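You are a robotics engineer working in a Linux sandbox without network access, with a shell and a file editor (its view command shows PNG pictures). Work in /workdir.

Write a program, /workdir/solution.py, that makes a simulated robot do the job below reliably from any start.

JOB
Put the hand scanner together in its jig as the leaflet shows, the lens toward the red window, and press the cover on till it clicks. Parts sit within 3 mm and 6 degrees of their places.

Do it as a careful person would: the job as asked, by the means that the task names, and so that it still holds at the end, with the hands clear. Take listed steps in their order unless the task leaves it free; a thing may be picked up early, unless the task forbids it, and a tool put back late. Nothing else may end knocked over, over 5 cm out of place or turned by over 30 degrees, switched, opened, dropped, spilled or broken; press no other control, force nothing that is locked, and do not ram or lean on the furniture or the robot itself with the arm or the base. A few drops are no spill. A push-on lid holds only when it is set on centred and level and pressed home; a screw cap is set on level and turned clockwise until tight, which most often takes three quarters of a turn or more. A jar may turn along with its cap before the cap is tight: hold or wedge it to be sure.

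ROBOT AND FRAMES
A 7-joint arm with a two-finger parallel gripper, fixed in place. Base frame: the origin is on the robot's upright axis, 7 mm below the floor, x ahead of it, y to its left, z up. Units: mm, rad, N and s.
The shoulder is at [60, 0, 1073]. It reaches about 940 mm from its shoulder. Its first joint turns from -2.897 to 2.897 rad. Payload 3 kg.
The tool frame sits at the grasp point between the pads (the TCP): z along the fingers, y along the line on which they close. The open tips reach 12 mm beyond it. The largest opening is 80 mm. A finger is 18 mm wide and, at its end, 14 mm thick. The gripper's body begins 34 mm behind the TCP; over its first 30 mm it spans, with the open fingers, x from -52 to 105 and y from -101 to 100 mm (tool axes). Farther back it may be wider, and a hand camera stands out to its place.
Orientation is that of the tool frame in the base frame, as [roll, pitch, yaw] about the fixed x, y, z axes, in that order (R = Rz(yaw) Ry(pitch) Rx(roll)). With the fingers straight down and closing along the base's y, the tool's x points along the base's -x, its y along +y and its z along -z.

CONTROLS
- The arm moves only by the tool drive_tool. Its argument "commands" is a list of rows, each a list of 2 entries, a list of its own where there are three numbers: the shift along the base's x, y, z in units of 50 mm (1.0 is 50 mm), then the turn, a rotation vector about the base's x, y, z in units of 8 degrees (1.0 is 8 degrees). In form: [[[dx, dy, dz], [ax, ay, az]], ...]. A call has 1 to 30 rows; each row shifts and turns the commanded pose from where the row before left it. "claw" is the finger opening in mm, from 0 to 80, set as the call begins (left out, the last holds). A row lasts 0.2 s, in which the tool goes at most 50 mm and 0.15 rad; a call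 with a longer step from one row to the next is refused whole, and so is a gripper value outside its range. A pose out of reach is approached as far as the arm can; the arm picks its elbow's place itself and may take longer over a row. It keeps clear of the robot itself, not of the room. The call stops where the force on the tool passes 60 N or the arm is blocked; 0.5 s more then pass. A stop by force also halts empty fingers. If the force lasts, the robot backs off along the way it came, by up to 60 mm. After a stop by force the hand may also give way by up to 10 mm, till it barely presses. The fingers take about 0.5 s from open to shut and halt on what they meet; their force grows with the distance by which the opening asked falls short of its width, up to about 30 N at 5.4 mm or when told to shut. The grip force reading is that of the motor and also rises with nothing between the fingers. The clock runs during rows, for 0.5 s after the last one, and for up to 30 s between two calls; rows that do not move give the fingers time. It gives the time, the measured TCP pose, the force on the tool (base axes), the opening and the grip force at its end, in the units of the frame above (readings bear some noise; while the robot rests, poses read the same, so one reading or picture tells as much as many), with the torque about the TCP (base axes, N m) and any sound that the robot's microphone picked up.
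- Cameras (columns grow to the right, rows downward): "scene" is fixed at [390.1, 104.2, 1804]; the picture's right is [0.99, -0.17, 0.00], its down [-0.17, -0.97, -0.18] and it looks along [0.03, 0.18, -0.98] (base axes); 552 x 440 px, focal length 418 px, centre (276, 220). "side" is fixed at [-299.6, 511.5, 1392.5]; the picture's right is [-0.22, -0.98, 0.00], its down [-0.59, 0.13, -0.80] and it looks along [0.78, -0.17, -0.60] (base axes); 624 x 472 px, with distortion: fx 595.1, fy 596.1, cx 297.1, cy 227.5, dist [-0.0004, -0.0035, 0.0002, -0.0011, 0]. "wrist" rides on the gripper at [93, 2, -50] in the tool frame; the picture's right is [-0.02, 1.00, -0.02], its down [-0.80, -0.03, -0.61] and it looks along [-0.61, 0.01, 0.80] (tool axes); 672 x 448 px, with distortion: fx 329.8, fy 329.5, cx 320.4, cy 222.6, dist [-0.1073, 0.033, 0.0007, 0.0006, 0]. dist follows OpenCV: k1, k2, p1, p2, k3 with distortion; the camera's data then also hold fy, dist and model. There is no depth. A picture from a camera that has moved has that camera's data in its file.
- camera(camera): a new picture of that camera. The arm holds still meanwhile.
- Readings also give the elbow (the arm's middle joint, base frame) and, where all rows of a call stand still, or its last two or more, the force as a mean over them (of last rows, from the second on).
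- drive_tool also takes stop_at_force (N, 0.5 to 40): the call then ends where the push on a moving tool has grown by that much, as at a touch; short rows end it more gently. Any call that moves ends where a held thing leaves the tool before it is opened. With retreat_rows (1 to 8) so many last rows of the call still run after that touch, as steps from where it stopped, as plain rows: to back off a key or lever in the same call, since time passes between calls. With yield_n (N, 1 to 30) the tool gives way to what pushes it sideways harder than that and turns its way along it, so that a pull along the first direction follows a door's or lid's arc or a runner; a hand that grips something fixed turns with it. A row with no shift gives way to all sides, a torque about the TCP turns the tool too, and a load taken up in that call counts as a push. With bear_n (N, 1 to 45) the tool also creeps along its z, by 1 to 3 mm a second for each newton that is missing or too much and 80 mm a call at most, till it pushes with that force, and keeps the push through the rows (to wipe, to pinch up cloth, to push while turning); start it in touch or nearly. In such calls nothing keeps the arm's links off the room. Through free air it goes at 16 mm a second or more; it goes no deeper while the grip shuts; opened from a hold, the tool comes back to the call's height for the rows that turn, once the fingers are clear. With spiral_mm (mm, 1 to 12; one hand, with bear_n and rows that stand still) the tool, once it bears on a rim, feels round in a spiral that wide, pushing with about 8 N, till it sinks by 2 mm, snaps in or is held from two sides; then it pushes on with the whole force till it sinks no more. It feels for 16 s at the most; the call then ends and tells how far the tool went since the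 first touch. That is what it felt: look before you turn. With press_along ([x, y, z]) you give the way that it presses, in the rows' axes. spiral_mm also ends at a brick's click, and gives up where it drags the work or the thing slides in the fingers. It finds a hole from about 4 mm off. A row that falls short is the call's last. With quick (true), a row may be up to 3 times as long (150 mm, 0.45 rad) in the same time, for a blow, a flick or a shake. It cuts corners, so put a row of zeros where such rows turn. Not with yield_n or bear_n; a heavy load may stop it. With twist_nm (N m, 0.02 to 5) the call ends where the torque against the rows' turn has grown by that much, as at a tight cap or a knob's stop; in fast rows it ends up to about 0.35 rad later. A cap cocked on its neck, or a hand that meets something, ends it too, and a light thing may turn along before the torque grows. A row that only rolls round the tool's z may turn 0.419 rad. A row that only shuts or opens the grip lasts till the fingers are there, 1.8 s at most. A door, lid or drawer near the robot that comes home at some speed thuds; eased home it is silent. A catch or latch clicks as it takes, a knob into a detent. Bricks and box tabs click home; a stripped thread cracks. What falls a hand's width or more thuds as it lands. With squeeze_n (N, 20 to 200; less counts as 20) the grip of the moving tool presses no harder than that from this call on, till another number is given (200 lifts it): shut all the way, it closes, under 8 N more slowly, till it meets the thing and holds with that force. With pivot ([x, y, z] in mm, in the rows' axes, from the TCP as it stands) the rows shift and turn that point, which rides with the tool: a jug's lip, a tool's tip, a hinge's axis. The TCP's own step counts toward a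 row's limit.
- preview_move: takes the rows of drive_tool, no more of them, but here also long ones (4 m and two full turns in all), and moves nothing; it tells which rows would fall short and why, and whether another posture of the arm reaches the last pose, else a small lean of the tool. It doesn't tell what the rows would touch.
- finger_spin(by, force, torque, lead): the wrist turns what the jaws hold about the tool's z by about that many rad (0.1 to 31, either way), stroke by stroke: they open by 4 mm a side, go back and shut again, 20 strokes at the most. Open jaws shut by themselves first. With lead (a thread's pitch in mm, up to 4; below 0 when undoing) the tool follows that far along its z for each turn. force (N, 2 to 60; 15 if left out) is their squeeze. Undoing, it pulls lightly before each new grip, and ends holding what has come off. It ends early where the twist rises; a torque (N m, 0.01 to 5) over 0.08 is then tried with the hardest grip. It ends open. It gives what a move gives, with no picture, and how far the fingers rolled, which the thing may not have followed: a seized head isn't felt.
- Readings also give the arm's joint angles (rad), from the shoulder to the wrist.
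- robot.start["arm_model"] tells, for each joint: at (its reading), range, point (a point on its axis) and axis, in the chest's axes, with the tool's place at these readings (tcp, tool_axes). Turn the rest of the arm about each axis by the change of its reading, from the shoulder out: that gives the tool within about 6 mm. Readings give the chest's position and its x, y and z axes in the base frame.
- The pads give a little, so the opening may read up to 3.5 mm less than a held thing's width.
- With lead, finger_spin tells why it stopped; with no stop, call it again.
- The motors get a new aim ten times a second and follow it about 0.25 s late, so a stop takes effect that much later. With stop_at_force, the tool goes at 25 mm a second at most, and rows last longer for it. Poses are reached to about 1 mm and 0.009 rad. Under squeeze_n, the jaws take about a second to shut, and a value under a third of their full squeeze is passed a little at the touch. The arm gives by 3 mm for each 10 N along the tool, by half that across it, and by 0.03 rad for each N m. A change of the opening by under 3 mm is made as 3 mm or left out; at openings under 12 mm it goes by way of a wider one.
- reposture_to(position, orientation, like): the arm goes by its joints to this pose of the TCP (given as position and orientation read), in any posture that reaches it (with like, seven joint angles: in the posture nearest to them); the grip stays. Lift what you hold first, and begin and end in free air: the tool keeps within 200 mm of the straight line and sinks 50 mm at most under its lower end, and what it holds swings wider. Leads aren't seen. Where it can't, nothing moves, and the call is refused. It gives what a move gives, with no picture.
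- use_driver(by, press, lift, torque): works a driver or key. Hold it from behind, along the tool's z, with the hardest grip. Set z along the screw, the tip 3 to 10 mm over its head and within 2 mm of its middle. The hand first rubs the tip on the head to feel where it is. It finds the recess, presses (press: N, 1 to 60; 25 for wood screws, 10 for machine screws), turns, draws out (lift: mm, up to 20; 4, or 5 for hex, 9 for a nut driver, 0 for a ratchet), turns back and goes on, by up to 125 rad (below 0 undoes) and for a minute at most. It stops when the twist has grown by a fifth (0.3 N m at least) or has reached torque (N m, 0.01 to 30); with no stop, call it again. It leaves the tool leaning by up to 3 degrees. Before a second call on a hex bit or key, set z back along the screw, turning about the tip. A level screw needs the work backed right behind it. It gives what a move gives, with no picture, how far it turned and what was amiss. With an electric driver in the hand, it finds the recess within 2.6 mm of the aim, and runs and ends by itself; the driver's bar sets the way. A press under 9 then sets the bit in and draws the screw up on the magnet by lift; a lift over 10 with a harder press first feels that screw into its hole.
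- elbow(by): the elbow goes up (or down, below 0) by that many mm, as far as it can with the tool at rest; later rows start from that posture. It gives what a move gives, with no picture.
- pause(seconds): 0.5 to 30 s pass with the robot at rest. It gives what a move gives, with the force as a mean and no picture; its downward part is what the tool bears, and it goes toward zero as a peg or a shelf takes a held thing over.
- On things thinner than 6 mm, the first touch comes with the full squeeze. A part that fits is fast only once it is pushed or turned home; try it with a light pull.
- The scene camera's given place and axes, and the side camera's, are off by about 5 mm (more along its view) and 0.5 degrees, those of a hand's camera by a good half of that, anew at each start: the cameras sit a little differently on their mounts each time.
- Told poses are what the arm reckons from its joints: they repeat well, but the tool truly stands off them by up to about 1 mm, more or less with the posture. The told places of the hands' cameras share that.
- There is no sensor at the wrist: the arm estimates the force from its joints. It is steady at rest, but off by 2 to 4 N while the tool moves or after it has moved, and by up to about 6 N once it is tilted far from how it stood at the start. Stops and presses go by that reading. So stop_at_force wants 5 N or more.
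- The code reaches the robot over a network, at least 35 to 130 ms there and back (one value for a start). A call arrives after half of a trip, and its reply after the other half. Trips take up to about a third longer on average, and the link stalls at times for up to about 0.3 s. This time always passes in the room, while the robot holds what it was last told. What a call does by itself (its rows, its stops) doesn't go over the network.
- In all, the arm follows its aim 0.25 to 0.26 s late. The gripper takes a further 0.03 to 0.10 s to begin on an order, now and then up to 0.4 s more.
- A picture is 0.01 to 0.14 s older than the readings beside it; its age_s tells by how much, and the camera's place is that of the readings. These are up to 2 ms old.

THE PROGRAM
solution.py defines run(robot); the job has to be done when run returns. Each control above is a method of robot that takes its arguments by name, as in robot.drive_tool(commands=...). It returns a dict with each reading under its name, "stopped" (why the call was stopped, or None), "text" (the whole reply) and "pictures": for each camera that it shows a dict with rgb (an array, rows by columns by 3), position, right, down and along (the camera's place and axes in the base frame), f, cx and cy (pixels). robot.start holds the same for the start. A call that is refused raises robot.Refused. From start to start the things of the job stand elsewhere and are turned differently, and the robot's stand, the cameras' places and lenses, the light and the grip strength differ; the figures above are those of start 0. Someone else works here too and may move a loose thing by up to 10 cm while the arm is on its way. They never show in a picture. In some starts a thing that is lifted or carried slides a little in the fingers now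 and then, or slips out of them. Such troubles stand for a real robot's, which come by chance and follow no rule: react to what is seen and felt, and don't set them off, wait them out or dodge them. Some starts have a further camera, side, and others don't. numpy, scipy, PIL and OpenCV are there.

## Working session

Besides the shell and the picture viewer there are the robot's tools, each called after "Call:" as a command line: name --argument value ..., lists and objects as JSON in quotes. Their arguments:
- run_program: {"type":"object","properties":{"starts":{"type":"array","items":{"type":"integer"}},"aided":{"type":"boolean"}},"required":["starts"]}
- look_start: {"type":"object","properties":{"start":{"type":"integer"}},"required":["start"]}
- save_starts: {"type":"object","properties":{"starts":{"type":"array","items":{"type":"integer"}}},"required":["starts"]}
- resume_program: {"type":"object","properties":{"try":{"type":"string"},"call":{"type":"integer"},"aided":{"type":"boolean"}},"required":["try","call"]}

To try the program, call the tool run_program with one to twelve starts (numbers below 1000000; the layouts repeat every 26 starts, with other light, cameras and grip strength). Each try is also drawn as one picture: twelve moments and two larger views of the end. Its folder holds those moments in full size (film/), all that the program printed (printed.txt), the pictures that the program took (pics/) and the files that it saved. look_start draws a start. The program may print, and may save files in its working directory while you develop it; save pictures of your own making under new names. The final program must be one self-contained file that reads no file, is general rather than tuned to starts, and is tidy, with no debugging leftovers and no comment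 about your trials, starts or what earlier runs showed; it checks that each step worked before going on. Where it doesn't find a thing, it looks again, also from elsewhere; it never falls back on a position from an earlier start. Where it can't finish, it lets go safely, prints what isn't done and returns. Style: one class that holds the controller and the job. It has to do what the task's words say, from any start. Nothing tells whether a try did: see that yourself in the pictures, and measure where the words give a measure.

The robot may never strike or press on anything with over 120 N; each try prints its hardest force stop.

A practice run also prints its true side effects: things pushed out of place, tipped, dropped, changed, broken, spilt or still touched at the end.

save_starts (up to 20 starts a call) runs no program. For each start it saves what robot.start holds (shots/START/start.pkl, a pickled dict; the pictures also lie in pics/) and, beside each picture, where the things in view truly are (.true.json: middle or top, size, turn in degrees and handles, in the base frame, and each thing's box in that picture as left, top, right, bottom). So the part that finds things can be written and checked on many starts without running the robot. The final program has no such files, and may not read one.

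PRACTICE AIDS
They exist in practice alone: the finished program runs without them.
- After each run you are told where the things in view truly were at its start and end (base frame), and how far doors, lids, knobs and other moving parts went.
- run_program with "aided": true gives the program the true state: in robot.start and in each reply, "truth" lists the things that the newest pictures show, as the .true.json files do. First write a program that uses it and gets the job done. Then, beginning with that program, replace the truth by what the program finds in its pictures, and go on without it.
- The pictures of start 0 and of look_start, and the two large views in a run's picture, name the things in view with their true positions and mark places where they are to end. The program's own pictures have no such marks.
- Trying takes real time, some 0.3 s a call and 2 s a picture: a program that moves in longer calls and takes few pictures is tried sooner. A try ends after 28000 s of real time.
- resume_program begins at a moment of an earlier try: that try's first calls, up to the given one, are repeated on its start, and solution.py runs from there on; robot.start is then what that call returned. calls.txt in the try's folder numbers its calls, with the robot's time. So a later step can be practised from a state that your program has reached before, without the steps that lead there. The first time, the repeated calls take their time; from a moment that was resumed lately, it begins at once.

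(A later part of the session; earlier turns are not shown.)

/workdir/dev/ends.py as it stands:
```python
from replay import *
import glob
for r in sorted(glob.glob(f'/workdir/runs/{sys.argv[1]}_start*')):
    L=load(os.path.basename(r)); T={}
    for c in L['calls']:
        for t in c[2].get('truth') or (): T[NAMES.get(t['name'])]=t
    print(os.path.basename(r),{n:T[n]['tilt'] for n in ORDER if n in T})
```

Call:
run_program --starts '[50,51,52,53,54,55,56,57,58,59,63,67]' --aided true

```text
start 50: the program ran to its end; ended at 597 s after 294 calls; force stops 0; side effects: none; picture: runs/028_start50/film.png
truly, at the start (base frame, mm): lower scanner shell middle [305.0, 478.0, 746.0], turned 7.0 degrees; silver scan module middle [244.0, 731.0, 748.0], turned 74.0 degrees; blue battery pack middle [119.0, 561.0, 749.0], turned 156.0 degrees; red scanner window middle [587.0, 158.0, 753.0], turned 43.0 degrees; green circuit board middle [761.0, 211.0, 739.0], turned 3.0 degrees; teal scanner trigger middle [336.0, 324.0, 743.0], turned -19.0 degrees; scanner cover middle [534.0, 267.0, 743.0], turned -41.0 degrees; red end stop middle [-193.0, 553.0, 771.0], turned 47.0 degrees; steel roller middle [-133.0, 617.0, 756.0], turned -133.0 degrees; blue brake roller middle [-89.0, 663.0, 756.0], turned 47.0 degrees; steel roller middle [-43.0, 712.0, 756.0], turned -133.0 degrees; steel roller middle [2.0, 760.0, 756.0], turned -133.0 degrees
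truly, at the end (base frame, mm): lower scanner shell middle [411.0, 405.0, 753.0], turned -43.0 degrees; silver scan module middle [468.0, 427.0, 758.0], turned -44.0 degrees; blue battery pack middle [360.0, 400.0, 759.0], turned -57.0 degrees; red scanner window middle [488.0, 409.0, 759.0], turned 137.0 degrees; green circuit board middle [437.0, 456.0, 765.0], turned -43.0 degrees; teal scanner trigger middle [412.0, 414.0, 760.0], turned -56.0 degrees; scanner cover middle [411.0, 405.0, 773.0], turned -44.0 degrees; scanner leaflet middle [535.0, 539.0, 880.0], turned -43.0 degrees; light switch rocker middle [759.0, 412.0, 1184.0], turned to 7.0 degrees (shut -7.0, open 7.0)
truly, parts that move: light switch rocker turns from -7 (shut) to 7 (open) degrees: 7 at the start, 7 to 7 on the way, 7 at the end
Trouble: the board is not where it was.
Trouble: the battery slipped out of the fingers.
Trouble: the arm did not get where it was sent (stopped in row 27: the force on the tool changed by as much as was asked; the commanded pose now lies on the row's line, as far along as the tool got).
Done: the scanner is together.

start 51: the program ran to its end; ended at 505 s after 251 calls; force stops 0; side effects: none; picture: runs/028_start51/film.png
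truly, at the start (base frame, mm): lower scanner shell middle [325.0, 821.0, 754.0], turned 143.0 degrees; silver scan module middle [236.0, 691.0, 756.0], turned -110.0 degrees; blue battery pack middle [346.0, 600.0, 757.0], turned -113.0 degrees; red scanner window middle [586.0, 237.0, 761.0], turned 41.0 degrees; green circuit board middle [622.0, 132.0, 746.0], turned 57.0 degrees; teal scanner trigger middle [581.0, 184.0, 751.0], turned 145.0 degrees; scanner cover middle [525.0, 344.0, 750.0], turned -165.0 degrees; scanner leaflet middle [574.0, 608.0, 888.0], turned -49.0 degrees
truly, at the end (base frame, mm): lower scanner shell middle [436.0, 488.0, 762.0], turned -49.0 degrees; silver scan module middle [499.0, 505.0, 767.0], turned -49.0 degrees; blue battery pack middle [382.0, 488.0, 768.0], turned 117.0 degrees; red scanner window middle [516.0, 484.0, 768.0], turned -49.0 degrees; green circuit board middle [469.0, 539.0, 774.0], turned -49.0 degrees; teal scanner trigger middle [438.0, 498.0, 769.0], turned -62.0 degrees; scanner cover middle [436.0, 488.0, 782.0], turned -50.0 degrees; scanner leaflet middle [574.0, 608.0, 888.0], turned -49.0 degrees
truly, parts that move: brown order box inner wall turns from 90 (shut) to 0 (open) degrees: -0 at the start, -0 to -0 on the way, -0 at the end; brown order box wall top turns from 90 (shut) to 0 (open) degrees: -0 at the start, -0 to -0 on the way, -0 at the end; brown order box front wall turns from 90 (shut) to 0 (open) degrees: -0 at the start, -0 to -0 on the way, -0 at the end; brown order box left front ear turns from 90 (shut) to 0 (open) degrees: -0 at the start, -0 to -0 on the way, -0 at the end; brown order box right front ear turns from 90 (shut) to 0 (open) degrees: -0 at the start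, -0 to -0 on the way, -0 at the end; brown order box left side turns from 90 (shut) to 0 (open) degrees: 0 at the start, 0 to 0 on the way, 0 at the end
Done: the scanner is together.

start 52: the program ran to its end; ended at 522 s after 262 calls; force stops 0; side effects: none; picture: runs/028_start52/film.png
truly, at the start (base frame, mm): lower scanner shell middle [388.0, 549.0, 761.0], turned 58.0 degrees; silver scan module middle [321.0, 704.0, 764.0], turned 120.0 degrees; blue battery pack middle [209.0, 621.0, 764.0], turned 11.0 degrees; red scanner window middle [694.0, 178.0, 769.0], turned 50.0 degrees; green circuit board middle [750.0, 72.0, 755.0], turned 87.0 degrees; teal scanner trigger middle [633.0, 170.0, 759.0], turned 177.0 degrees; scanner cover middle [627.0, 303.0, 758.0], turned -38.0 degrees; red end stop middle [-77.0, 578.0, 785.0], turned 47.0 degrees; steel roller middle [-15.0, 644.0, 771.0], turned 47.0 degrees; blue brake roller middle [28.0, 691.0, 771.0], turned -133.0 degrees; steel roller middle [71.0, 736.0, 771.0], turned -133.0 degrees; steel roller middle [113.0, 780.0, 771.0], turned 47.0 degrees
truly, at the end (base frame, mm): lower scanner shell middle [527.0, 430.0, 769.0], turned -43.0 degrees; silver scan module middle [584.0, 452.0, 774.0], turned -43.0 degrees; blue battery pack middle [477.0, 424.0, 775.0], turned -57.0 degrees; red scanner window middle [602.0, 434.0, 775.0], turned -43.0 degrees; green circuit board middle [552.0, 480.0, 781.0], turned -43.0 degrees; teal scanner trigger middle [528.0, 439.0, 776.0], turned -56.0 degrees; scanner cover middle [527.0, 430.0, 788.0], turned -43.0 degrees; scanner leaflet middle [617.0, 581.0, 893.0], turned -43.0 degrees; light switch rocker middle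 [874.0, 437.0, 1200.0], turned to 7.0 degrees (shut -7.0, open 7.0)
truly, parts that move: brown order box inner wall turns from 90 (shut) to 0 (open) degrees: -0 at the start, -0 to -0 on the way, -0 at the end; brown order box wall top turns from 90 (shut) to 0 (open) degrees: -0 at the start, -0 to -0 on the way, -0 at the end; brown order box front wall turns from 90 (shut) to 0 (open) degrees: -0 at the start, -0 to -0 on the way, -0 at the end; brown order box left front ear turns from 90 (shut) to 0 (open) degrees: -0 at the start, -0 to -0 on the way, -0 at the end; brown order box right front ear turns from 90 (shut) to 0 (open) degrees: -0 at the start, -0 to -0 on the way, -0 at the end; light switch rocker turns from -7 (shut) to 7 (open) degrees: 7 at the start, 7 to 7 on the way, 7 at the end; brown order box left side turns from 90 (shut) to 0 (open) degrees: 0 at the start, 0 to 0 on the way, 0 at the end
Trouble: the module is not where it was.
Done: the scanner is together.

start 53: the program ran to its end; ended at 597 s after 284 calls; force stops 0; side effects: none; picture: runs/028_start53/film.png
truly, at the start (base frame, mm): lower scanner shell middle [501.0, 381.0, 750.0], turned -47.0 degrees; silver scan module middle [49.0, 628.0, 753.0], turned 83.0 degrees; blue battery pack middle [261.0, 788.0, 753.0], turned -75.0 degrees; red scanner window middle [543.0, 252.0, 758.0], turned 64.0 degrees; green circuit board middle [660.0, 462.0, 742.0], turned -97.0 degrees; teal scanner trigger middle [704.0, 271.0, 747.0], turned 54.0 degrees; scanner cover middle [185.0, 618.0, 746.0], turned -136.0 degrees; shoelace pack middle [650.0, 136.0, 743.0], turned 24.0 degrees; button tin middle [553.0, -64.0, 743.0], turned -89.0 degrees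; brown order box inner wall middle [711.0, -28.0, 735.0], turned to -0.0 degrees (shut 90.0, open 0.0)
truly, at the end (base frame, mm): lower scanner shell middle [361.0, 499.0, 758.0], turned -41.0 degrees; silver scan module middle [426.0, 527.0, 764.0], turned -41.0 degrees; blue battery pack middle [304.0, 490.0, 765.0], turned 126.0 degrees; red scanner window middle [449.0, 506.0, 766.0], turned -41.0 degrees; green circuit board middle [388.0, 559.0, 772.0], turned -41.0 degrees; teal scanner trigger middle [362.0, 509.0, 766.0], turned -55.0 degrees; scanner cover middle [361.0, 499.0, 781.0], turned -41.0 degrees; scanner leaflet middle [475.0, 650.0, 872.0], turned -41.0 degrees
truly, parts that move: brown order box inner wall turns from 90 (shut) to 0 (open) degrees: -0 at the start, -0 to -0 on the way, -0 at the end; brown order box wall top turns from 90 (shut) to 0 (open) degrees: -0 at the start, -0 to -0 on the way, -0 at the end; brown order box front wall turns from 90 (shut) to 0 (open) degrees: -0 at the start, -0 to -0 on the way, -0 at the end; light switch rocker turns from -7 (shut) to 7 (open) degrees: 7 at the start, 7 to 7 on the way, 7 at the end; brown order box left front ear turns from 90 (shut) to 0 (open) degrees: -0 at the start, -0 to -0 on the way, -0 at the end; brown order box right front ear turns from 90 (shut) to 0 (open) degrees: -0 at the start, -0 to -0 on the way, -0 at the end; brown order box left side turns from 90 (shut) to 0 (open) degrees: 0 at the start, 0 to 0 on the way, 0 at the end
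Trouble: the shell is not where it was.
Done: the scanner is together.

start 54: the program ran to its end; ended at 512 s after 249 calls; force stops 0; side effects: none; picture: runs/028_start54/film.png
truly, at the start (base frame, mm): lower scanner shell middle [406.0, 509.0, 752.0], turned 35.0 degrees; silver scan module middle [297.0, 622.0, 755.0], turned -92.0 degrees; blue battery pack middle [375.0, 725.0, 755.0], turned 33.0 degrees; red scanner window middle [589.0, 65.0, 760.0], turned 24.0 degrees; green circuit board middle [670.0, 68.0, 745.0], turned 70.0 degrees; teal scanner trigger middle [761.0, 93.0, 749.0], turned 174.0 degrees; scanner cover middle [582.0, 191.0, 749.0], turned 97.0 degrees; button tin middle [500.0, -217.0, 747.0], turned -111.0 degrees; shoelace pack middle [644.0, -171.0, 759.0], turned -2.0 degrees
truly, at the end (base frame, mm): lower scanner shell middle [489.0, 357.0, 760.0], turned -58.0 degrees; silver scan module middle [554.0, 365.0, 766.0], turned -58.0 degrees; blue battery pack middle [436.0, 365.0, 766.0], turned -71.0 degrees; red scanner window middle [569.0, 341.0, 767.0], turned -58.0 degrees; green circuit board middle [529.0, 404.0, 773.0], turned -58.0 degrees; teal scanner trigger middle [492.0, 367.0, 768.0], turned -72.0 degrees; scanner cover middle [489.0, 357.0, 781.0], turned -58.0 degrees; scanner leaflet middle [644.0, 455.0, 887.0], turned -58.0 degrees; light switch rocker middle [827.0, 275.0, 1190.0], turned to 7.0 degrees (shut -7.0, open 7.0)
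truly, parts that move: brown order box inner wall turns from 90 (shut) to 0 (open) degrees: -0 at the start, -0 to -0 on the way, -0 at the end; brown order box front wall turns from 90 (shut) to 0 (open) degrees: -0 at the start, -0 to -0 on the way, -0 at the end; brown order box left front ear turns from 90 (shut) to 0 (open) degrees: -0 at the start, -0 to -0 on the way, -0 at the end; brown order box wall top turns from 90 (shut) to 0 (open) degrees: -0 at the start, -0 to -0 on the way, -0 at the end; light switch rocker turns from -7 (shut) to 7 (open) degrees: 7 at the start, 7 to 7 on the way, 7 at the end; brown order box left side turns from 90 (shut) to 0 (open) degrees: 0 at the start, 0 to 0 on the way, 0 at the end
Trouble: the cover is not where it was.
Done: the scanner is together.

start 55: the program ran to its end; ended at 507 s after 247 calls; force stops 0; side effects: none; picture: runs/028_start55/film.png
truly, at the start (base frame, mm): lower scanner shell middle [654.0, 342.0, 755.0], turned 100.0 degrees; silver scan module middle [769.0, 206.0, 758.0], turned 46.0 degrees; blue battery pack middle [438.0, 768.0, 758.0], turned -63.0 degrees; red scanner window middle [661.0, 211.0, 763.0], turned 50.0 degrees; green circuit board middle [762.0, 140.0, 748.0], turned 148.0 degrees; teal scanner trigger middle [266.0, 676.0, 752.0], turned 131.0 degrees; scanner cover middle [348.0, 575.0, 752.0], turned -109.0 degrees; button tin middle [654.0, -108.0, 750.0], turned 9.0 degrees; shoelace pack middle [816.0, -10.0, 749.0], turned 41.0 degrees; brown order box inner wall middle [817.0, -87.0, 741.0], turned to -0.0 degrees (shut 90.0, open 0.0); brown order box wall top middle [838.0, -108.0, 741.0], turned to -0.0 degrees (shut 90.0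, open 0.0); brown order box right front ear middle [771.0, -215.0, 741.0], turned to -0.0 degrees (shut 90.0, open 0.0); brown order box front wall middle [859.0, -129.0, 741.0], turned to -0.0 degrees (shut 90.0, open 0.0)
truly, at the end (base frame, mm): lower scanner shell middle [514.0, 467.0, 763.0], turned -46.0 degrees; silver scan module middle [576.0, 488.0, 769.0], turned -46.0 degrees; blue battery pack middle [460.0, 464.0, 769.0], turned 120.0 degrees; red scanner window middle [595.0, 467.0, 770.0], turned 134.0 degrees; green circuit board middle [544.0, 520.0, 776.0], turned -46.0 degrees; teal scanner trigger middle [515.0, 477.0, 770.0], turned -60.0 degrees; scanner cover middle [514.0, 467.0, 784.0], turned -46.0 degrees; scanner leaflet middle [654.0, 582.0, 892.0], turned -47.0 degrees; light switch rocker middle [861.0, 456.0, 1193.0], turned to 7.0 degrees (shut -7.0, open 7.0)
truly, parts that move: brown order box inner wall turns from 90 (shut) to 0 (open) degrees: -0 at the start, -0 to -0 on the way, -0 at the end; brown order box wall top turns from 90 (shut) to 0 (open) degrees: -0 at the start, -0 to -0 on the way, -0 at the end; brown order box right front ear turns from 90 (shut) to 0 (open) degrees: -0 at the start, -0 to -0 on the way, -0 at the end; brown order box front wall turns from 90 (shut) to 0 (open) degrees: -0 at the start, -0 to -0 on the way, -0 at the end; brown order box left front ear turns from 90 (shut) to 0 (open) degrees: -0 at the start, -0 to -0 on the way, -0 at the end; light switch rocker turns from -7 (shut) to 7 (open) degrees: 7 at the start, 7 to 7 on the way, 7 at the end; brown order box left side turns from 90 (shut) to 0 (open) degrees: 0 at the start, 0 to 0 on the way, 0 at the end
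Done: the scanner is together.

start 56: the program ran to its end; ended at 778 s after 366 calls; force stops 0; side effects: none; picture: runs/028_start56/film.png
truly, at the start (base frame, mm): lower scanner shell middle [367.0, 605.0, 761.0], turned 44.0 degrees; silver scan module middle [384.0, 784.0, 764.0], turned -169.0 degrees; blue battery pack middle [780.0, 298.0, 764.0], turned 1.0 degrees; red scanner window middle [586.0, 174.0, 769.0], turned 50.0 degrees; green circuit board middle [694.0, 231.0, 755.0], turned -92.0 degrees; teal scanner trigger middle [302.0, 756.0, 759.0], turned 97.0 degrees; scanner cover middle [530.0, 289.0, 758.0], turned -64.0 degrees; button tin middle [579.0, -99.0, 757.0], turned 1.0 degrees; shoelace pack middle [698.0, 7.0, 757.0], turned -3.0 degrees; brown order box inner wall middle [690.0, -139.0, 749.0], turned to -0.0 degrees (shut 90.0, open 0.0); brown order box wall top middle [708.0, -162.0, 749.0], turned to -0.0 degrees (shut 90.0, open 0.0)
truly, at the end (base frame, mm): lower scanner shell middle [457.0, 448.0, 769.0], turned -53.0 degrees; silver scan module middle [517.0, 460.0, 774.0], turned -52.0 degrees; blue battery pack middle [407.0, 452.0, 775.0], turned 113.0 degrees; red scanner window middle [532.0, 440.0, 775.0], turned -53.0 degrees; green circuit board middle [490.0, 494.0, 781.0], turned -53.0 degrees; teal scanner trigger middle [459.0, 457.0, 776.0], turned -68.0 degrees; scanner cover middle [457.0, 448.0, 788.0], turned -53.0 degrees; scanner leaflet middle [610.0, 541.0, 897.0], turned -52.0 degrees
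truly, parts that move: brown order box inner wall turns from 90 (shut) to 0 (open) degrees: -0 at the start, -0 to -0 on the way, -0 at the end; brown order box wall top turns from 90 (shut) to 0 (open) degrees: -0 at the start, -0 to -0 on the way, -0 at the end; brown order box front wall turns from 90 (shut) to 0 (open) degrees: -0 at the start, -0 to -0 on the way, -0 at the end; brown order box left front ear turns from 90 (shut) to 0 (open) degrees: -0 at the start, -0 to -0 on the way, -0 at the end; brown order box right front ear turns from 90 (shut) to 0 (open) degrees: -0 at the start, -0 to -0 on the way, -0 at the end; brown order box left side turns from 90 (shut) to 0 (open) degrees: 0 at the start, 0 to 0 on the way, 0 at the end
Trouble: the battery slipped out of the fingers.
Trouble: the battery slipped out of the fingers.
Trouble: the battery is not where it was.
Done: the scanner is together.

start 57: the program ran to its end; ended at 476 s after 239 calls; force stops 0; side effects: none; picture: runs/028_start57/film.png
truly, at the start (base frame, mm): lower scanner shell middle [153.0, 627.0, 761.0], turned -39.0 degrees; silver scan module middle [655.0, 400.0, 764.0], turned -1.0 degrees; blue battery pack middle [108.0, 788.0, 765.0], turned -92.0 degrees; red scanner window middle [496.0, 293.0, 769.0], turned 56.0 degrees; green circuit board middle [638.0, 335.0, 754.0], turned 150.0 degrees; teal scanner trigger middle [37.0, 716.0, 758.0], turned 136.0 degrees; scanner cover middle [424.0, 396.0, 758.0], turned -179.0 degrees; shoelace pack middle [644.0, 154.0, 768.0], turned 100.0 degrees; button tin middle [558.0, 39.0, 755.0], turned -48.0 degrees; light switch rocker middle [656.0, 566.0, 1198.0], turned to 7.0 degrees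 (shut -7.0, open 7.0)
truly, at the end (base frame, mm): lower scanner shell middle [311.0, 522.0, 769.0], turned -37.0 degrees; silver scan module middle [371.0, 554.0, 775.0], turned -37.0 degrees; blue battery pack middle [257.0, 510.0, 776.0], turned 129.0 degrees; red scanner window middle [394.0, 536.0, 776.0], turned 143.0 degrees; green circuit board middle [332.0, 582.0, 783.0], turned -37.0 degrees; teal scanner trigger middle [310.0, 533.0, 777.0], turned -51.0 degrees; scanner cover middle [311.0, 522.0, 791.0], turned -37.0 degrees; scanner leaflet middle [421.0, 669.0, 884.0], turned -37.0 degrees; light switch rocker middle [656.0, 566.0, 1198.0], turned to 7.0 degrees (shut -7.0, open 7.0)
truly, parts that move: light switch rocker turns from -7 (shut) to 7 (open) degrees: 7 at the start, 7 to 7 on the way, 7 at the end; brown order box inner wall turns from 90 (shut) to 0 (open) degrees: -0 at the start, -0 to -0 on the way, -0 at the end; brown order box wall top turns from 90 (shut) to 0 (open) degrees: -0 at the start, -0 to -0 on the way, -0 at the end; brown order box front wall turns from 90 (shut) to 0 (open) degrees: -0 at the start, -0 to -0 on the way, -0 at the end; brown order box left front ear turns from 90 (shut) to 0 (open) degrees: -0 at the start, -0 to -0 on the way, -0 at the end; brown order box right front ear turns from 90 (shut) to 0 (open) degrees: -0 at the start, -0 to -0 on the way, -0 at the end; brown order box left side turns from 90 (shut) to 0 (open) degrees: 0 at the start, 0 to 0 on the way, 0 at the end
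Done: the scanner is together.

start 58: the program ran to its end; ended at 479 s after 217 calls; force stops 0; side effects: none; picture: runs/028_start58/film.png
truly, at the start (base frame, mm): lower scanner shell middle [283.0, 566.0, 755.0], turned 15.0 degrees; silver scan module middle [62.0, 700.0, 758.0], turned -129.0 degrees; blue battery pack middle [170.0, 650.0, 758.0], turned 96.0 degrees; red scanner window middle [650.0, 298.0, 763.0], turned 66.0 degrees; green circuit board middle [636.0, 256.0, 748.0], turned 170.0 degrees; teal scanner trigger middle [786.0, 497.0, 753.0], turned -90.0 degrees; scanner cover middle [541.0, 411.0, 752.0], turned -29.0 degrees
truly, at the end (base frame, mm): lower scanner shell middle [422.0, 512.0, 763.0], turned -32.0 degrees; silver scan module middle [476.0, 546.0, 768.0], turned -32.0 degrees; blue battery pack middle [372.0, 497.0, 769.0], turned -46.0 degrees; red scanner window middle [498.0, 531.0, 769.0], turned 147.0 degrees; green circuit board middle [438.0, 569.0, 775.0], turned -32.0 degrees; teal scanner trigger middle [786.0, 497.0, 753.0], turned -90.0 degrees; scanner cover middle [541.0, 411.0, 752.0], turned -29.0 degrees; scanner leaflet middle [570.0, 630.0, 878.0], turned -35.0 degrees; light switch rocker middle [762.0, 585.0, 1193.0], turned to 7.0 degrees (shut -7.0, open 7.0); shoelace pack middle [803.0, 117.0, 762.0], turned 56.0 degrees
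truly, parts that move: brown order box inner wall turns from 90 (shut) to 0 (open) degrees: -0 at the start, -0 to -0 on the way, -0 at the end; brown order box wall top turns from 90 (shut) to 0 (open) degrees: -0 at the start, -0 to -0 on the way, -0 at the end; brown order box front wall turns from 90 (shut) to 0 (open) degrees: -0 at the start, -0 to -0 on the way, -0 at the end; brown order box left front ear turns from 90 (shut) to 0 (open) degrees: -0 at the start, -0 to -0 on the way, -0 at the end; brown order box right front ear turns from 90 (shut) to 0 (open) degrees: -0 at the start, -0 to -0 on the way, -0 at the end; light switch rocker turns from -7 (shut) to 7 (open) degrees: 7 at the start, 7 to 7 on the way, 7 at the end
Trouble: the board is not where it was.
Trouble: the arm did not get where it was sent (out of reach).
Trouble: the arm did not get where it was sent (out of reach).
Trouble: the arm did not get where it was sent (out of reach).
Trouble: the arm did not get where it was sent (out of reach).
Trouble: the arm did not get where it was sent (out of reach).
Trouble: the arm did not get where it was sent (out of reach).
Trouble: the arm did not get where it was sent (out of reach).
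Trouble: the arm did not get where it was sent (out of reach).
Trouble: the arm did not get where it was sent (out of reach).
Trouble: the arm did not get where it was sent (out of reach).
Trouble: the arm did not get where it was sent (out of reach).
Trouble: the arm did not get where it was sent (out of reach).
Trouble: the arm did not get where it was sent (out of reach).
Trouble: the arm did not get where it was sent (out of reach).
Trouble: the arm did not get where it was sent (out of reach).
Trouble: the arm did not get where it was sent (out of reach).
Not done: trigger, cover not in place.

start 59: the program ran to its end; ended at 682 s after 342 calls; force stops 0; side effects: none; picture: runs/028_start59/film.png
truly, at the start (base frame, mm): lower scanner shell middle [300.0, 422.0, 760.0], turned -64.0 degrees; silver scan module middle [373.0, 233.0, 770.0], turned 71.0 degrees; blue battery pack middle [232.0, 583.0, 763.0], turned 108.0 degrees; red scanner window middle [516.0, 28.0, 767.0], turned 35.0 degrees; green circuit board middle [699.0, 185.0, 752.0], turned -143.0 degrees; teal scanner trigger middle [304.0, 621.0, 757.0], turned -169.0 degrees; scanner cover middle [487.0, 195.0, 756.0], turned -46.0 degrees; scanner leaflet middle [543.0, 432.0, 885.0], turned -54.0 degrees; light switch rocker middle [743.0, 243.0, 1197.0], turned to 7.0 degrees (shut -7.0, open 7.0)
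truly, at the end (base frame, mm): lower scanner shell middle [399.0, 301.0, 767.0], turned -54.0 degrees; silver scan module middle [463.0, 313.0, 773.0], turned -54.0 degrees; blue battery pack middle [347.0, 305.0, 774.0], turned 113.0 degrees; red scanner window middle [479.0, 291.0, 774.0], turned 127.0 degrees; green circuit board middle [435.0, 350.0, 780.0], turned -55.0 degrees; teal scanner trigger middle [402.0, 310.0, 775.0], turned -66.0 degrees; scanner cover middle [399.0, 301.0, 788.0], turned -54.0 degrees; scanner leaflet middle [543.0, 432.0, 885.0], turned -54.0 degrees; light switch rocker middle [743.0, 243.0, 1197.0], turned to 7.0 degrees (shut -7.0, open 7.0)
truly, parts that move: light switch rocker turns from -7 (shut) to 7 (open) degrees: 7 at the start, 7 to 7 on the way, 7 at the end; brown order box inner wall turns from 90 (shut) to 0 (open) degrees: -0 at the start, -0 to -0 on the way, -0 at the end; brown order box wall top turns from 90 (shut) to 0 (open) degrees: -0 at the start, -0 to -0 on the way, -0 at the end; brown order box front wall turns from 90 (shut) to 0 (open) degrees: -0 at the start, -0 to -0 on the way, -0 at the end; brown order box left front ear turns from 90 (shut) to 0 (open) degrees: -0 at the start, -0 to -0 on the way, -0 at the end
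Trouble: the trigger does not go in.
Done: the scanner is together.

start 63: the program ran to its end; ended at 601 s after 286 calls; force stops 0; side effects: none; picture: runs/028_start63/film.png
truly, at the start (base frame, mm): lower scanner shell middle [572.0, 201.0, 753.0], turned -53.0 degrees; silver scan module middle [749.0, 227.0, 756.0], turned -70.0 degrees; blue battery pack middle [357.0, 657.0, 756.0], turned -30.0 degrees; red scanner window middle [642.0, 109.0, 761.0], turned 45.0 degrees; green circuit board middle [783.0, 291.0, 745.0], turned 89.0 degrees; teal scanner trigger middle [221.0, 664.0, 750.0], turned -175.0 degrees; scanner cover middle [313.0, 495.0, 750.0], turned 57.0 degrees; scanner leaflet middle [575.0, 498.0, 887.0], turned -41.0 degrees
truly, at the end (base frame, mm): lower scanner shell middle [456.0, 359.0, 761.0], turned -41.0 degrees; silver scan module middle [518.0, 386.0, 767.0], turned -42.0 degrees; blue battery pack middle [400.0, 351.0, 768.0], turned 124.0 degrees; red scanner window middle [540.0, 366.0, 768.0], turned -41.0 degrees; green circuit board middle [481.0, 416.0, 774.0], turned -41.0 degrees; teal scanner trigger middle [456.0, 369.0, 769.0], turned -57.0 degrees; scanner cover middle [456.0, 359.0, 783.0], turned -42.0 degrees; scanner leaflet middle [575.0, 498.0, 887.0], turned -41.0 degrees
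truly, parts that move: brown order box inner wall turns from 90 (shut) to 0 (open) degrees: -0 at the start, -0 to -0 on the way, -0 at the end; brown order box wall top turns from 90 (shut) to 0 (open) degrees: -0 at the start, -0 to -0 on the way, -0 at the end; brown order box front wall turns from 90 (shut) to 0 (open) degrees: -0 at the start, -0 to -0 on the way, -0 at the end; brown order box left front ear turns from 90 (shut) to 0 (open) degrees: -0 at the start, -0 to -0 on the way, -0 at the end; light switch rocker turns from -7 (shut) to 7 (open) degrees: 7 at the start, 7 to 7 on the way, 7 at the end; brown order box right front ear turns from 90 (shut) to 0 (open) degrees: -0 at the start, -0 to -0 on the way, -0 at the end
Done: the scanner is together.

start 67: the program ran to its end; ended at 486 s after 240 calls; force stops 0; side effects: none; picture: runs/028_start67/film.png
truly, at the start (base frame, mm): lower scanner shell middle [350.0, 451.0, 747.0], turned -64.0 degrees; silver scan module middle [242.0, 538.0, 749.0], turned -107.0 degrees; blue battery pack middle [298.0, 633.0, 750.0], turned -96.0 degrees; red scanner window middle [636.0, 72.0, 754.0], turned 56.0 degrees; green circuit board middle [772.0, 168.0, 740.0], turned 83.0 degrees; teal scanner trigger middle [682.0, 160.0, 744.0], turned 21.0 degrees; scanner cover middle [576.0, 243.0, 744.0], turned 164.0 degrees; scanner leaflet middle [649.0, 446.0, 870.0], turned -51.0 degrees
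truly, at the end (base frame, mm): lower scanner shell middle [483.0, 352.0, 754.0], turned -49.0 degrees; silver scan module middle [542.0, 368.0, 760.0], turned -49.0 degrees; blue battery pack middle [432.0, 352.0, 760.0], turned 117.0 degrees; red scanner window middle [559.0, 348.0, 761.0], turned -49.0 degrees; green circuit board middle [513.0, 400.0, 766.0], turned -48.0 degrees; teal scanner trigger middle [484.0, 361.0, 761.0], turned -65.0 degrees; scanner cover middle [483.0, 352.0, 774.0], turned -50.0 degrees; scanner leaflet middle [649.0, 446.0, 870.0], turned -51.0 degrees
truly, parts that move: brown order box inner wall turns from 90 (shut) to 0 (open) degrees: -0 at the start, -0 to -0 on the way, -0 at the end; brown order box wall top turns from 90 (shut) to 0 (open) degrees: -0 at the start, -0 to -0 on the way, -0 at the end; brown order box front wall turns from 90 (shut) to 0 (open) degrees: -0 at the start, -0 to -0 on the way, -0 at the end; brown order box left front ear turns from 90 (shut) to 0 (open) degrees: -0 at the start, -0 to -0 on the way, -0 at the end; brown order box right front ear turns from 90 (shut) to 0 (open) degrees: -0 at the start, -0 to -0 on the way, -0 at the end
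Done: the scanner is together.
```

```bash
cd /workdir; python3 dev/ends.py 028 | grep -v "'window': 0, 'board': 0, 'battery': 0, 'trigger': 4, 'cover': 0"; grep -n "" runs/028_start58/say.txt | cut -c1-260 | awk -F: '/leaflet/ || f{print; n++} /sits battery/{c++; if(c==2) f=1} n>14{exit}'; echo; grep -B8 -A12 "did not get" runs/028_start50/say.txt | cut -c1-200; echo; grep -A32 "PLAN trigger" runs/028_start59/say.txt | cut -c1-170 | head -50; cat dev/t2.py
```

```text
028_start58 {'shell': 0, 'module': 0, 'window': 0, 'board': 0, 'battery': 0, 'trigger': 0, 'cover': 0}
11:27 leaflet err [-1.3 4.5 0.6] 3.00 0.28
12:27 bench [-418.0 -141.0 419.0 243.0] leaflet [58.8 118.6] 402.00 tray [323.8 -50.8]
119:185 aside trigger 34.76 [205.6 -44.8 -0.0] 20.25 True 50.30 0.00
120:185 tight route
121:186   !! out of reach, approached as far as the arm can: row 30 (row 30: joint 2, 7 at its end (1 is at the shoulder); short by 8.0 mm and 0.035 rad)
122:186 TROUBLE the arm did not get where it was sent (out of reach)
123:187 aside trigger 34.76 [205.6 -44.8 -0.0] 20.25 True 50.30 0.00
124:187 tight route
125:188   !! out of reach, approached as far as the arm can: row 2 (row 2: joint 2, 7 at its end (1 is at the shoulder); short by 9.0 mm and 0.035 rad)
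126:188 TROUBLE the arm did not get where it was sent (out of reach)
127:189 aside trigger 34.76 [205.6 -44.8 -0.0] 20.25 True 50.30 0.00
128:189 tight route
129:190   !! out of reach, approached as far as the arm can: row 2 (row 2: joint 2, 7 at its end (1 is at the shoulder); short by 7.0 mm and 0.035 rad)
130:190 TROUBLE the arm did not get where it was sent (out of reach)
131:191 aside trigger 34.76 [205.6 -44.8 -0.0] 20.25 True 50.30 0.00

157 found battery 0.97 0 [true [0.1 -0.4 0.5] -179.6 90] 91.32
157 aside battery 16.72 [-255.0 -56.0 0.1] 61.39 False 31.32 0.00
159 refit battery 0.85 0.92 [-0.5 0.0 -0.1] 91.11 spill 0.00
161 refit battery 0.86 0.94 [0.1 0.2 -0.6] 89.57 spill 0.00
161 still battery [0.9 0.9] 0.90
164 refit battery 0.79 0.95 [0.2 -0.3 0.1] 88.95 spill 0.00
165 grip 61.20 61.39 47.20 [0.1 0.2 -0.5]
167 held battery 0.77 1 [0.7 -0.6 0.5] [-0.1 0.9 -0.1]
168 TROUBLE the arm did not get where it was sent (stopped in row 27: the force on the tool changed by as much as was asked; the commanded pose now lies on the row's line, as far along as the tool got
182 still trigger [0.8] 0.64
182 still shell [0.8] 0.77
182 still board [0.6 0.6] 0.77
182 found battery 0.97 0 [true [-0.3 0.1 0.1] -0.3 0] 0.48
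182 PLAN battery 2.09 17.70 35.70 0 [0.0 4.4 36.4] 0.00 76.30
185 refit battery 0.89 0.95 [0.1 0.1 -0.1] 0.44 spill 0.00
187 refit battery 0.91 0.98 [-0.1 -0.3 -0.3] 0.13 spill 0.00
187 still battery [0.9 1.0] 0.93
190 refit battery 0.92 0.95 [0.0 0.0 0.1] 0.27 spill 0.00
191 grip 17.20 17.70 46.90 [-0.5 -0.7 -0.1]
193 held battery 0.89 1 [-0.0 -0.4 0.3] [0.0 -0.5 -0.0]
196 held battery 0.86 1 [0.2 -0.1 -0.1] [0.1 -0.2 0.4]

195 PLAN trigger 2.87 20.65 38.65 0 [15.5 -6.2 28.5] 0.00 166.22
197 refit trigger 0.83 0.97 [0.0 0.5 0.2] 0.93 spill 0.00
199 refit trigger 0.83 0.96 [-0.4 -0.1 1.1] 1.09 spill 0.00
199 still trigger [1.0 1.0] 0.86
202 refit trigger 0.65 0.96 [-0.1 -0.1 0.0] 0.96 spill 0.00
203 grip 20.50 20.65 24.80 [-0.3 -0.7 1.3]
205 held trigger 0.77 1 [0.3 0.7 0.3] [0.3 1.4 -0.2]
208 held trigger 0.75 14 [0.6 0.1 -1.7] [-0.2 -2.8 0.0]
208 refit shell 0.56 0.82 [-0.8 1.0 -0.1] 0.04 spill 0.00
210 held trigger 0.76 1 [0.0 -0.1 -0.0] [0.2 -0.1 0.3]
210 refit shell 0.53 0.81 [0.1 -0.1 0.0] 0.02 spill 0.00
211 aimed [0.2 -0.2 14.9] [0.3 0.0 -0.1]
212 lowered [1.1 -0.3 2.4] True [1.4 -2.7 2.6]
213 pushed [1.6 -0.2 1.9] [1.1 -2.8 0.5]
214 held trigger 0.75 1 [-0.3 0.1 -0.8] [-0.2 -1.3 -0.2]
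216 aimed [0.5 0.4 16.4] [0.5 0.2 -0.0]
217 lowered [0.9 0.2 2.8] True [0.9 -0.1 2.6]
218 pushed [1.0 0.3 2.3] [-0.8 -1.6 5.4]
219 held trigger 0.72 1 [0.2 0.3 -0.2] [-0.1 1.0 -0.5]
223 aimed [1.1 -0.4 15.5] [-0.9 0.4 -0.3]
224 lowered [2.2 -0.2 3.7] True [0.1 -2.8 0.5]
225 pushed [2.5 -0.4 2.8] [-0.4 -0.8 0.3]
226 held trigger 0.73 1 [0.0 0.2 0.1] [-0.1 0.2 -0.3]
230 aimed [0.8 -0.1 15.0] [-0.8 0.1 -0.3]
231 lowered [1.5 0.1 2.6] True [0.2 -1.4 1.8]
232 pushed [1.5 0.3 2.3] [0.0 0.7 1.1]
233 held trigger 0.73 1 [-0.0 0.0 -0.0] [-0.0 -0.1 -0.1]
237 aimed [-0.5 0.6 16.1] [-0.2 -0.2 -0.0]
238 lowered [-0.6 0.7 16.1] True [-0.2 0.1 1.4]
239 held trigger 0.74 1 [0.1 0.0 0.2] [-0.0 0.4 -0.0]
240 aimed [-0.4 -0.3 15.9] [-0.2 -0.0 0.0]
241 lowered [0.2 -0.2 2.0] True [-0.5 -0.9 0.8]
242 pushed [0.3 -0.1 2.0] [0.1 -1.1 1.4]
--
263 PLAN trigger 2.87 20.65 38.65 0 [15.5 -6.2 28.5] 0.00 166.24
265 refit trigger 0.79 0.96 [0.1 -0.0 0.1] 0.34 spill 0.00
267 refit trigger 0.81 0.96 [-0.0 0.0 0.7] 1.02 spill 0.00
267 still trigger [1.0 1.0] 0.84
270 refit trigger 0.82 0.98 [-0.1 0.2 0.0] 1.44 spill 0.00
271 grip 20.50 20.65 25.30 [0.0 -1.0 1.4]
273 held trigger 0.77 1 [-0.5 1.2 -0.7] [0.1 -0.4 1.0]
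275 held trigger 0.72 1 [0.2 0.1 0.2] [-0.1 0.5 0.1]
275 refit shell 0.57 0.80 [0.1 0.6 0.1] 0.18 spill 0.00
277 held trigger 0.73 1 [0.1 -0.2 -0.0] [0.2 0.1 0.3]
277 refit shell 0.55 0.81 [-0.1 0.0 -0.1] 0.20 spill 0.00
280 aimed [0.4 0.3 14.1] [0.3 -0.1 -0.0]
281 lowered [0.8 -0.0 0.6] True [0.3 -1.1 2.1]
282 held trigger 0.73 1 [-0.1 -0.2 -0.2] [0.1 -0.3 0.3]
288 refit trigger 0.74 0.97 [-0.3 0.4 -0.9] 2.65 spill 0.00
288 sits trigger [[0.3 0.2 -0.1]] 2.53 True [true [0.2 0.0 0.9] 0.0 4]
from replay import *
a,L=state(sys.argv[1],1); J=inverse(a.jig); nm=sys.argv[2]
for n in range(int(sys.argv[3]),int(sys.argv[4])):
    c,k,o=L['calls'][n-1]
    t=[t for t in o.get('truth') or () if NAMES.get(t['name'])==nm]
    if c=='camera': continue
    a.note(o)
    print(n,len(k['commands']),o.get('time_s'),(J@a.tool)[:3,3],J[:3,:3]@a.tool[:3,2]*10,o.get('grip_width'),J[:3,:3]@o['contact_force'],o.get('heard'),[(carry(J,x['centre']),x['yaw'],x['tilt']) for x in t])
```

```bash
cd /workdir/dev; export OMP_NUM_THREADS=1 OPENBLAS_NUM_THREADS=1; python3 t2.py 028_start50 battery 163 174; echo; python3 t2.py 028_start59 trigger 203 222;  python3 t2.py 028_start59 trigger 271 284; cat dry.py
```

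```text
163 9 367.0 [-238.5  -75.9   19.1] [-4.9  0.8 -8.7] 80.0 [ 2.6 -0.4 -1.6] None [(array([-243.9,  -75.3,    8.5]), 127.0, 90)]
165 3 368.6 [-238.5  -75.9   19. ] [-4.9  0.8 -8.7] 61.2 [-0.1  0.2 -0.5] None [(array([-243.9,  -75.3,    8.5]), -179.0, 90)]
166 5 370.1 [-238.5  -75.4   31. ] [-4.9  0.8 -8.7] 61.2 [ 0.3  0.6 -1.2] None [(array([-243.8,  -73.9,   20.5]), 168.0, 90)]
168 28 377.1 [-266.7  -51.8   44. ] [ 8.2 -2.  -5.3] 61.2 [ 2.1 -2.5  1.8] None [(array([-260.2,  -53.5,   17.5]), 123.0, 1)]
169 5 378.6 [-266.5  -52.1   56.1] [ 8.2 -2.  -5.3] 61.2 [ 0.9 -1.4 -1.2] None [(array([-259.5,  -54.3,   29.5]), 123.0, 1)]
170 1 379.4 [-266.5  -52.1   56. ] [ 8.2 -2.  -5.3] 61.2 [ 0.9 -1.5 -1.2] None [(array([-259.5,  -54.3,   29.5]), 123.0, 1)]
171 4 380.9 [-264.4  -53.8   47.8] [ 8.2 -2.  -5.3] 61.2 [ 0.1 -0.1 -0.7] None [(array([-257.4,  -55. ,   21.5]), 123.0, 1)]
172 24 382.3 [-264.7  -53.4   44.2] [ 8.2 -2.  -5.3] 61.2 [ 2.6 -2.1  1. ] None [(array([-258.1,  -55.7,   17.5]), 123.0, 1)]
173 3 383.5 [-264.7  -53.2   44.2] [ 8.2 -2.  -5.3] 65.9 [ 2.5 -1.9  0.9] None [(array([-257.4,  -55. ,   17.5]), 123.0, 0)]

203 3 425.4 [-319.3  106.2   28.6] [  0.1   0.2 -10. ] 20.5 [ 0.4 -0.7  1.3] None [(array([-315.5,  112.1,   11.7]), -169.0, 0)]
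204 5 427.0 [-319.7  106.5   40.1] [  0.1   0.2 -10. ] 20.5 [ 0.5  0.4 -0.9] None [(array([-315.5,  112.1,   23.7]), -169.0, 0)]
206 30 442.9 [-1.2  5.6 85.1] [ -0.3  -0.  -10. ] 20.5 [ 0.5 -0.8  1.2] None [(array([-7.6,  7.9, 68.7]), -69.0, 0)]
207 3 444.1 [-1.   5.6 85. ] [ -0.3  -0.1 -10. ] 20.5 [ 0.5 -0.7  1.3] None [(array([-7.6,  7.9, 68.7]), -69.0, 0)]
209 4 446.7 [-4.2  5.8 65.6] [  0.1  -0.1 -10. ] 20.5 [ 0.6 -0.4  1.2] None [(array([-9.8,  8.3, 48.7]), -68.0, 2)]
211 3 448.3 [-3.7  5.8 60.1] [  0.1  -0.1 -10. ] 20.5 [ 2.8 -0.3  2.1] None [(array([-9.8,  8.3, 42.7]), -68.0, 2)]
212 11 450.5 [-2.8  5.5 47.6] [  0.1  -0.1 -10. ] 20.5 [ 3.  -0.5  2.6] None [(array([-9. ,  7.7, 30.7]), -68.0, 2)]
213 14 452.6 [-2.2  5.3 47. ] [  0.1  -0.  -10. ] 20.5 [ 2.9 -0.8  0.5] None [(array([-9. ,  7.7, 30.7]), -68.0, 1)]
215 4 454.3 [-3.7  5.4 61. ] [  0.3  -0.1 -10. ] 20.5 [ 0.8 -0.6 -0.2] None [(array([-9. ,  7.7, 43.7]), -68.0, 2)]
216 2 455.3 [-2.7  6.2 61.1] [  0.3  -0.1 -10. ] 20.5 [0.7 0.3 0.5] None [(array([-8.4,  8.5, 43.7]), -68.0, 2)]
217 12 457.8 [-2.4  6.  47.5] [  0.3  -0.1 -10. ] 20.5 [0.6 0.7 2.6] None [(array([-8.4,  8.5, 30.7]), -68.0, 2)]
218 14 459.9 [-2.2  6.1 47. ] [  0.3  -0.1 -10. ] 20.5 [ 0.8 -1.6  5.4] None [(array([-8.4,  8.5, 30.7]), -68.0, 1)]
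220 4 461.5 [-3.3  5.3 60. ] [  0.2  -0.1 -10. ] 20.5 [ 4.3 -0.7  0. ] None [(array([-9.8,  8.3, 43.7]), -69.0, 1)]
221 2 462.5 [-3.5  5.5 60.5] [  0.3  -0.1 -10. ] 20.5 [ 7.2 -4.5 -0.3] None [(array([-9.8,  8.3, 43.7]), -69.0, 1)]
271 3 550.4 [-149.1   17.5   26.6] [ -0.2   0.1 -10. ] 20.5 [ 0.8 -0.6  1.4] None [(array([-153.9,   19.7,   11.7]), -70.0, 0)]
272 5 552.0 [-148.6   17.3   38.3] [ -0.2   0.1 -10. ] 20.5 [ 0.1 -1.1 -0.1] None [(array([-153.9,   19.7,   23.7]), -70.0, 0)]
274 12 560.6 [-4.9  5.8 82.1] [  0.1   0.  -10. ] 20.5 [ 0.9 -0.2  0.8] None [(array([-9. ,  7.7, 66.7]), -68.0, 2)]
276 4 562.8 [-5.3  5.7 64.5] [  0.   0. -10.] 20.5 [0.9 0.6 1.9] None [(array([-9.8,  8.3, 49.7]), -68.0, 1)]
278 3 564.4 [-5.   5.7 58.4] [ -0.   0. -10.] 20.5 [2.5 0.5 2.1] None [(array([-9. ,  7.7, 43.7]), -68.0, 1)]
279 2 565.4 [-5.1  6.6 58.6] [ -0.   0. -10.] 20.5 [ 1.2 -0.7  1.5] None [(array([-9.8,  8.3, 43.7]), -68.0, 1)]
280 2 566.5 [-3.9  6.7 58.5] [ -0.1   0.  -10. ] 20.5 [0.2 0.2 0.5] None [(array([-8.4,  8.5, 43.7]), -68.0, 1)]
281 11 569.0 [-3.6  6.3 45. ] [ -0.   0. -10.] 20.5 [ 1.1 -0.4  2.1] None [(array([-8.4,  8.5, 30.7]), -68.0, 1)]
283 3 570.5 [-3.5  6.3 45. ] [ -0.   0. -10.] 25.7 [ 0.7 -0.   2.2] None [(array([-7.6,  7.9, 29.7]), -67.0, 4)]
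# dry.py [layouts] : the planner alone, with a perfect arm and perfect sight
from replay import *
import time,io,contextlib
LAY=pickle.load(open('/workdir/dev/layouts.pkl','rb'))
for _L in LAY.values(): patch(_L['fixtures'])
class Fake:
    Refused=type('Refused',(Exception,),{})
    def __init__(s,S): s.start=S; s.T=twist(S['position'],Rotation.from_euler('xyz',S['orientation']).as_rotvec()); s.w=80; s.part=0
    def drive_tool(s,commands,claw=None,**k):
        assert 1<=len(commands)<=30
        for d,r in commands:
            assert np.linalg.norm(d)<=1 and np.linalg.norm(r)*math.radians(8)<=.15,(d,r)
            s.T=nudged(s.T,np.array(d)*50,np.array(r)*math.radians(8))
        if claw is not None: assert 0<=claw<=80; s.w=claw or s.part
        return {**s.start,'position':s.T[:3,3].copy(),'orientation':Rotation.from_matrix(s.T[:3,:3]).as_euler('xyz'),'grip_width':s.w,'text':'','stopped':None}
class Dry(Assembler):
    def __init__(s,L,poses=None):
        super().__init__(Fake(L['start'])); s.jig,s.size,s.bench,s.fixtures=L['jig'],L['size'],L['bench'],dict(L['fixtures'])
        s.shapes=make_shapes(s.size); s.grips={n:make_grips(n,s.size) for n in ORDER}; s.true={**L['first'],**(poses or {})}; s.poses=dict(s.true); s.log=[]
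        s.move(s.jig@planar(0,-150,330,PI/2)@DOWN)
    def say(s,*a):
        if a[0]=='drag': s.log.append(' '.join(map(solution._f,a))); s.dragby=a[3]
        if a[0]=='dragged': n=list(s.lost)[0]; s.true[n]=nudged(s.true[n],-s.dragby*s.jig[:3,1])
        if a[0] in('TROUBLE','aside','tight route','leaflet') or a[0]=='PLAN' and a[2]>10: s.log.append(' '.join(map(solution._f,a[:3]))+(' rough' if a[0]=='aside' and a[5] else ''))
    def survey(s): pass
    def off(s,*a): pass
    def snap(s): return Record(screens=[])
    def refit(s,*a,**k): pass
    def refit_leaflet(s,*a,**k): pass
    def refit_held(s,*a): pass
    def take_stock(s,views,*a): s.poses={**s.true,**s.poses}; s.lost.clear()
    def forget(s,name): s.true[name]=s.poses[name]; super().forget(name)
    def pick(s,name,plan): s.robot.part=min(plan.grip.width,70); super().pick(name,plan); s.robot.part=3
    def lower(s,goal,depth,beyond=6): s.centre(goal,s.held.pose); return 0
    def sink(s,depth,force): s.shift((0,0,-min(depth,15))); return 'touch'
    def press(s,name): s.clicked=name=='cover'; super().press(name)
def go(k,poses=None,only=None):
    t=time.process_time(); a=Dry(LAY[k],poses); o=io.StringIO()
    if only:
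        for n in ORDER[:ORDER.index(only)]: a.poses[n]=a.true[n]=a.seats(n)[0]; a.pressed.add(n)
        done=a.done; a.done=lambda n:n!=only or done(n)
    with contextlib.redirect_stdout(o): a.work()
    return f"{k} {o.getvalue().splitlines()[-1][:20]} {time.process_time()-t:.0f}s | "+'; '.join(list(dict.fromkeys(a.log))[:5])
if __name__=='__main__':
    from multiprocessing import Pool
    for l in Pool(2).imap(go,list(map(int,sys.argv[1:])) or sorted(LAY)): print(l,flush=True)
```

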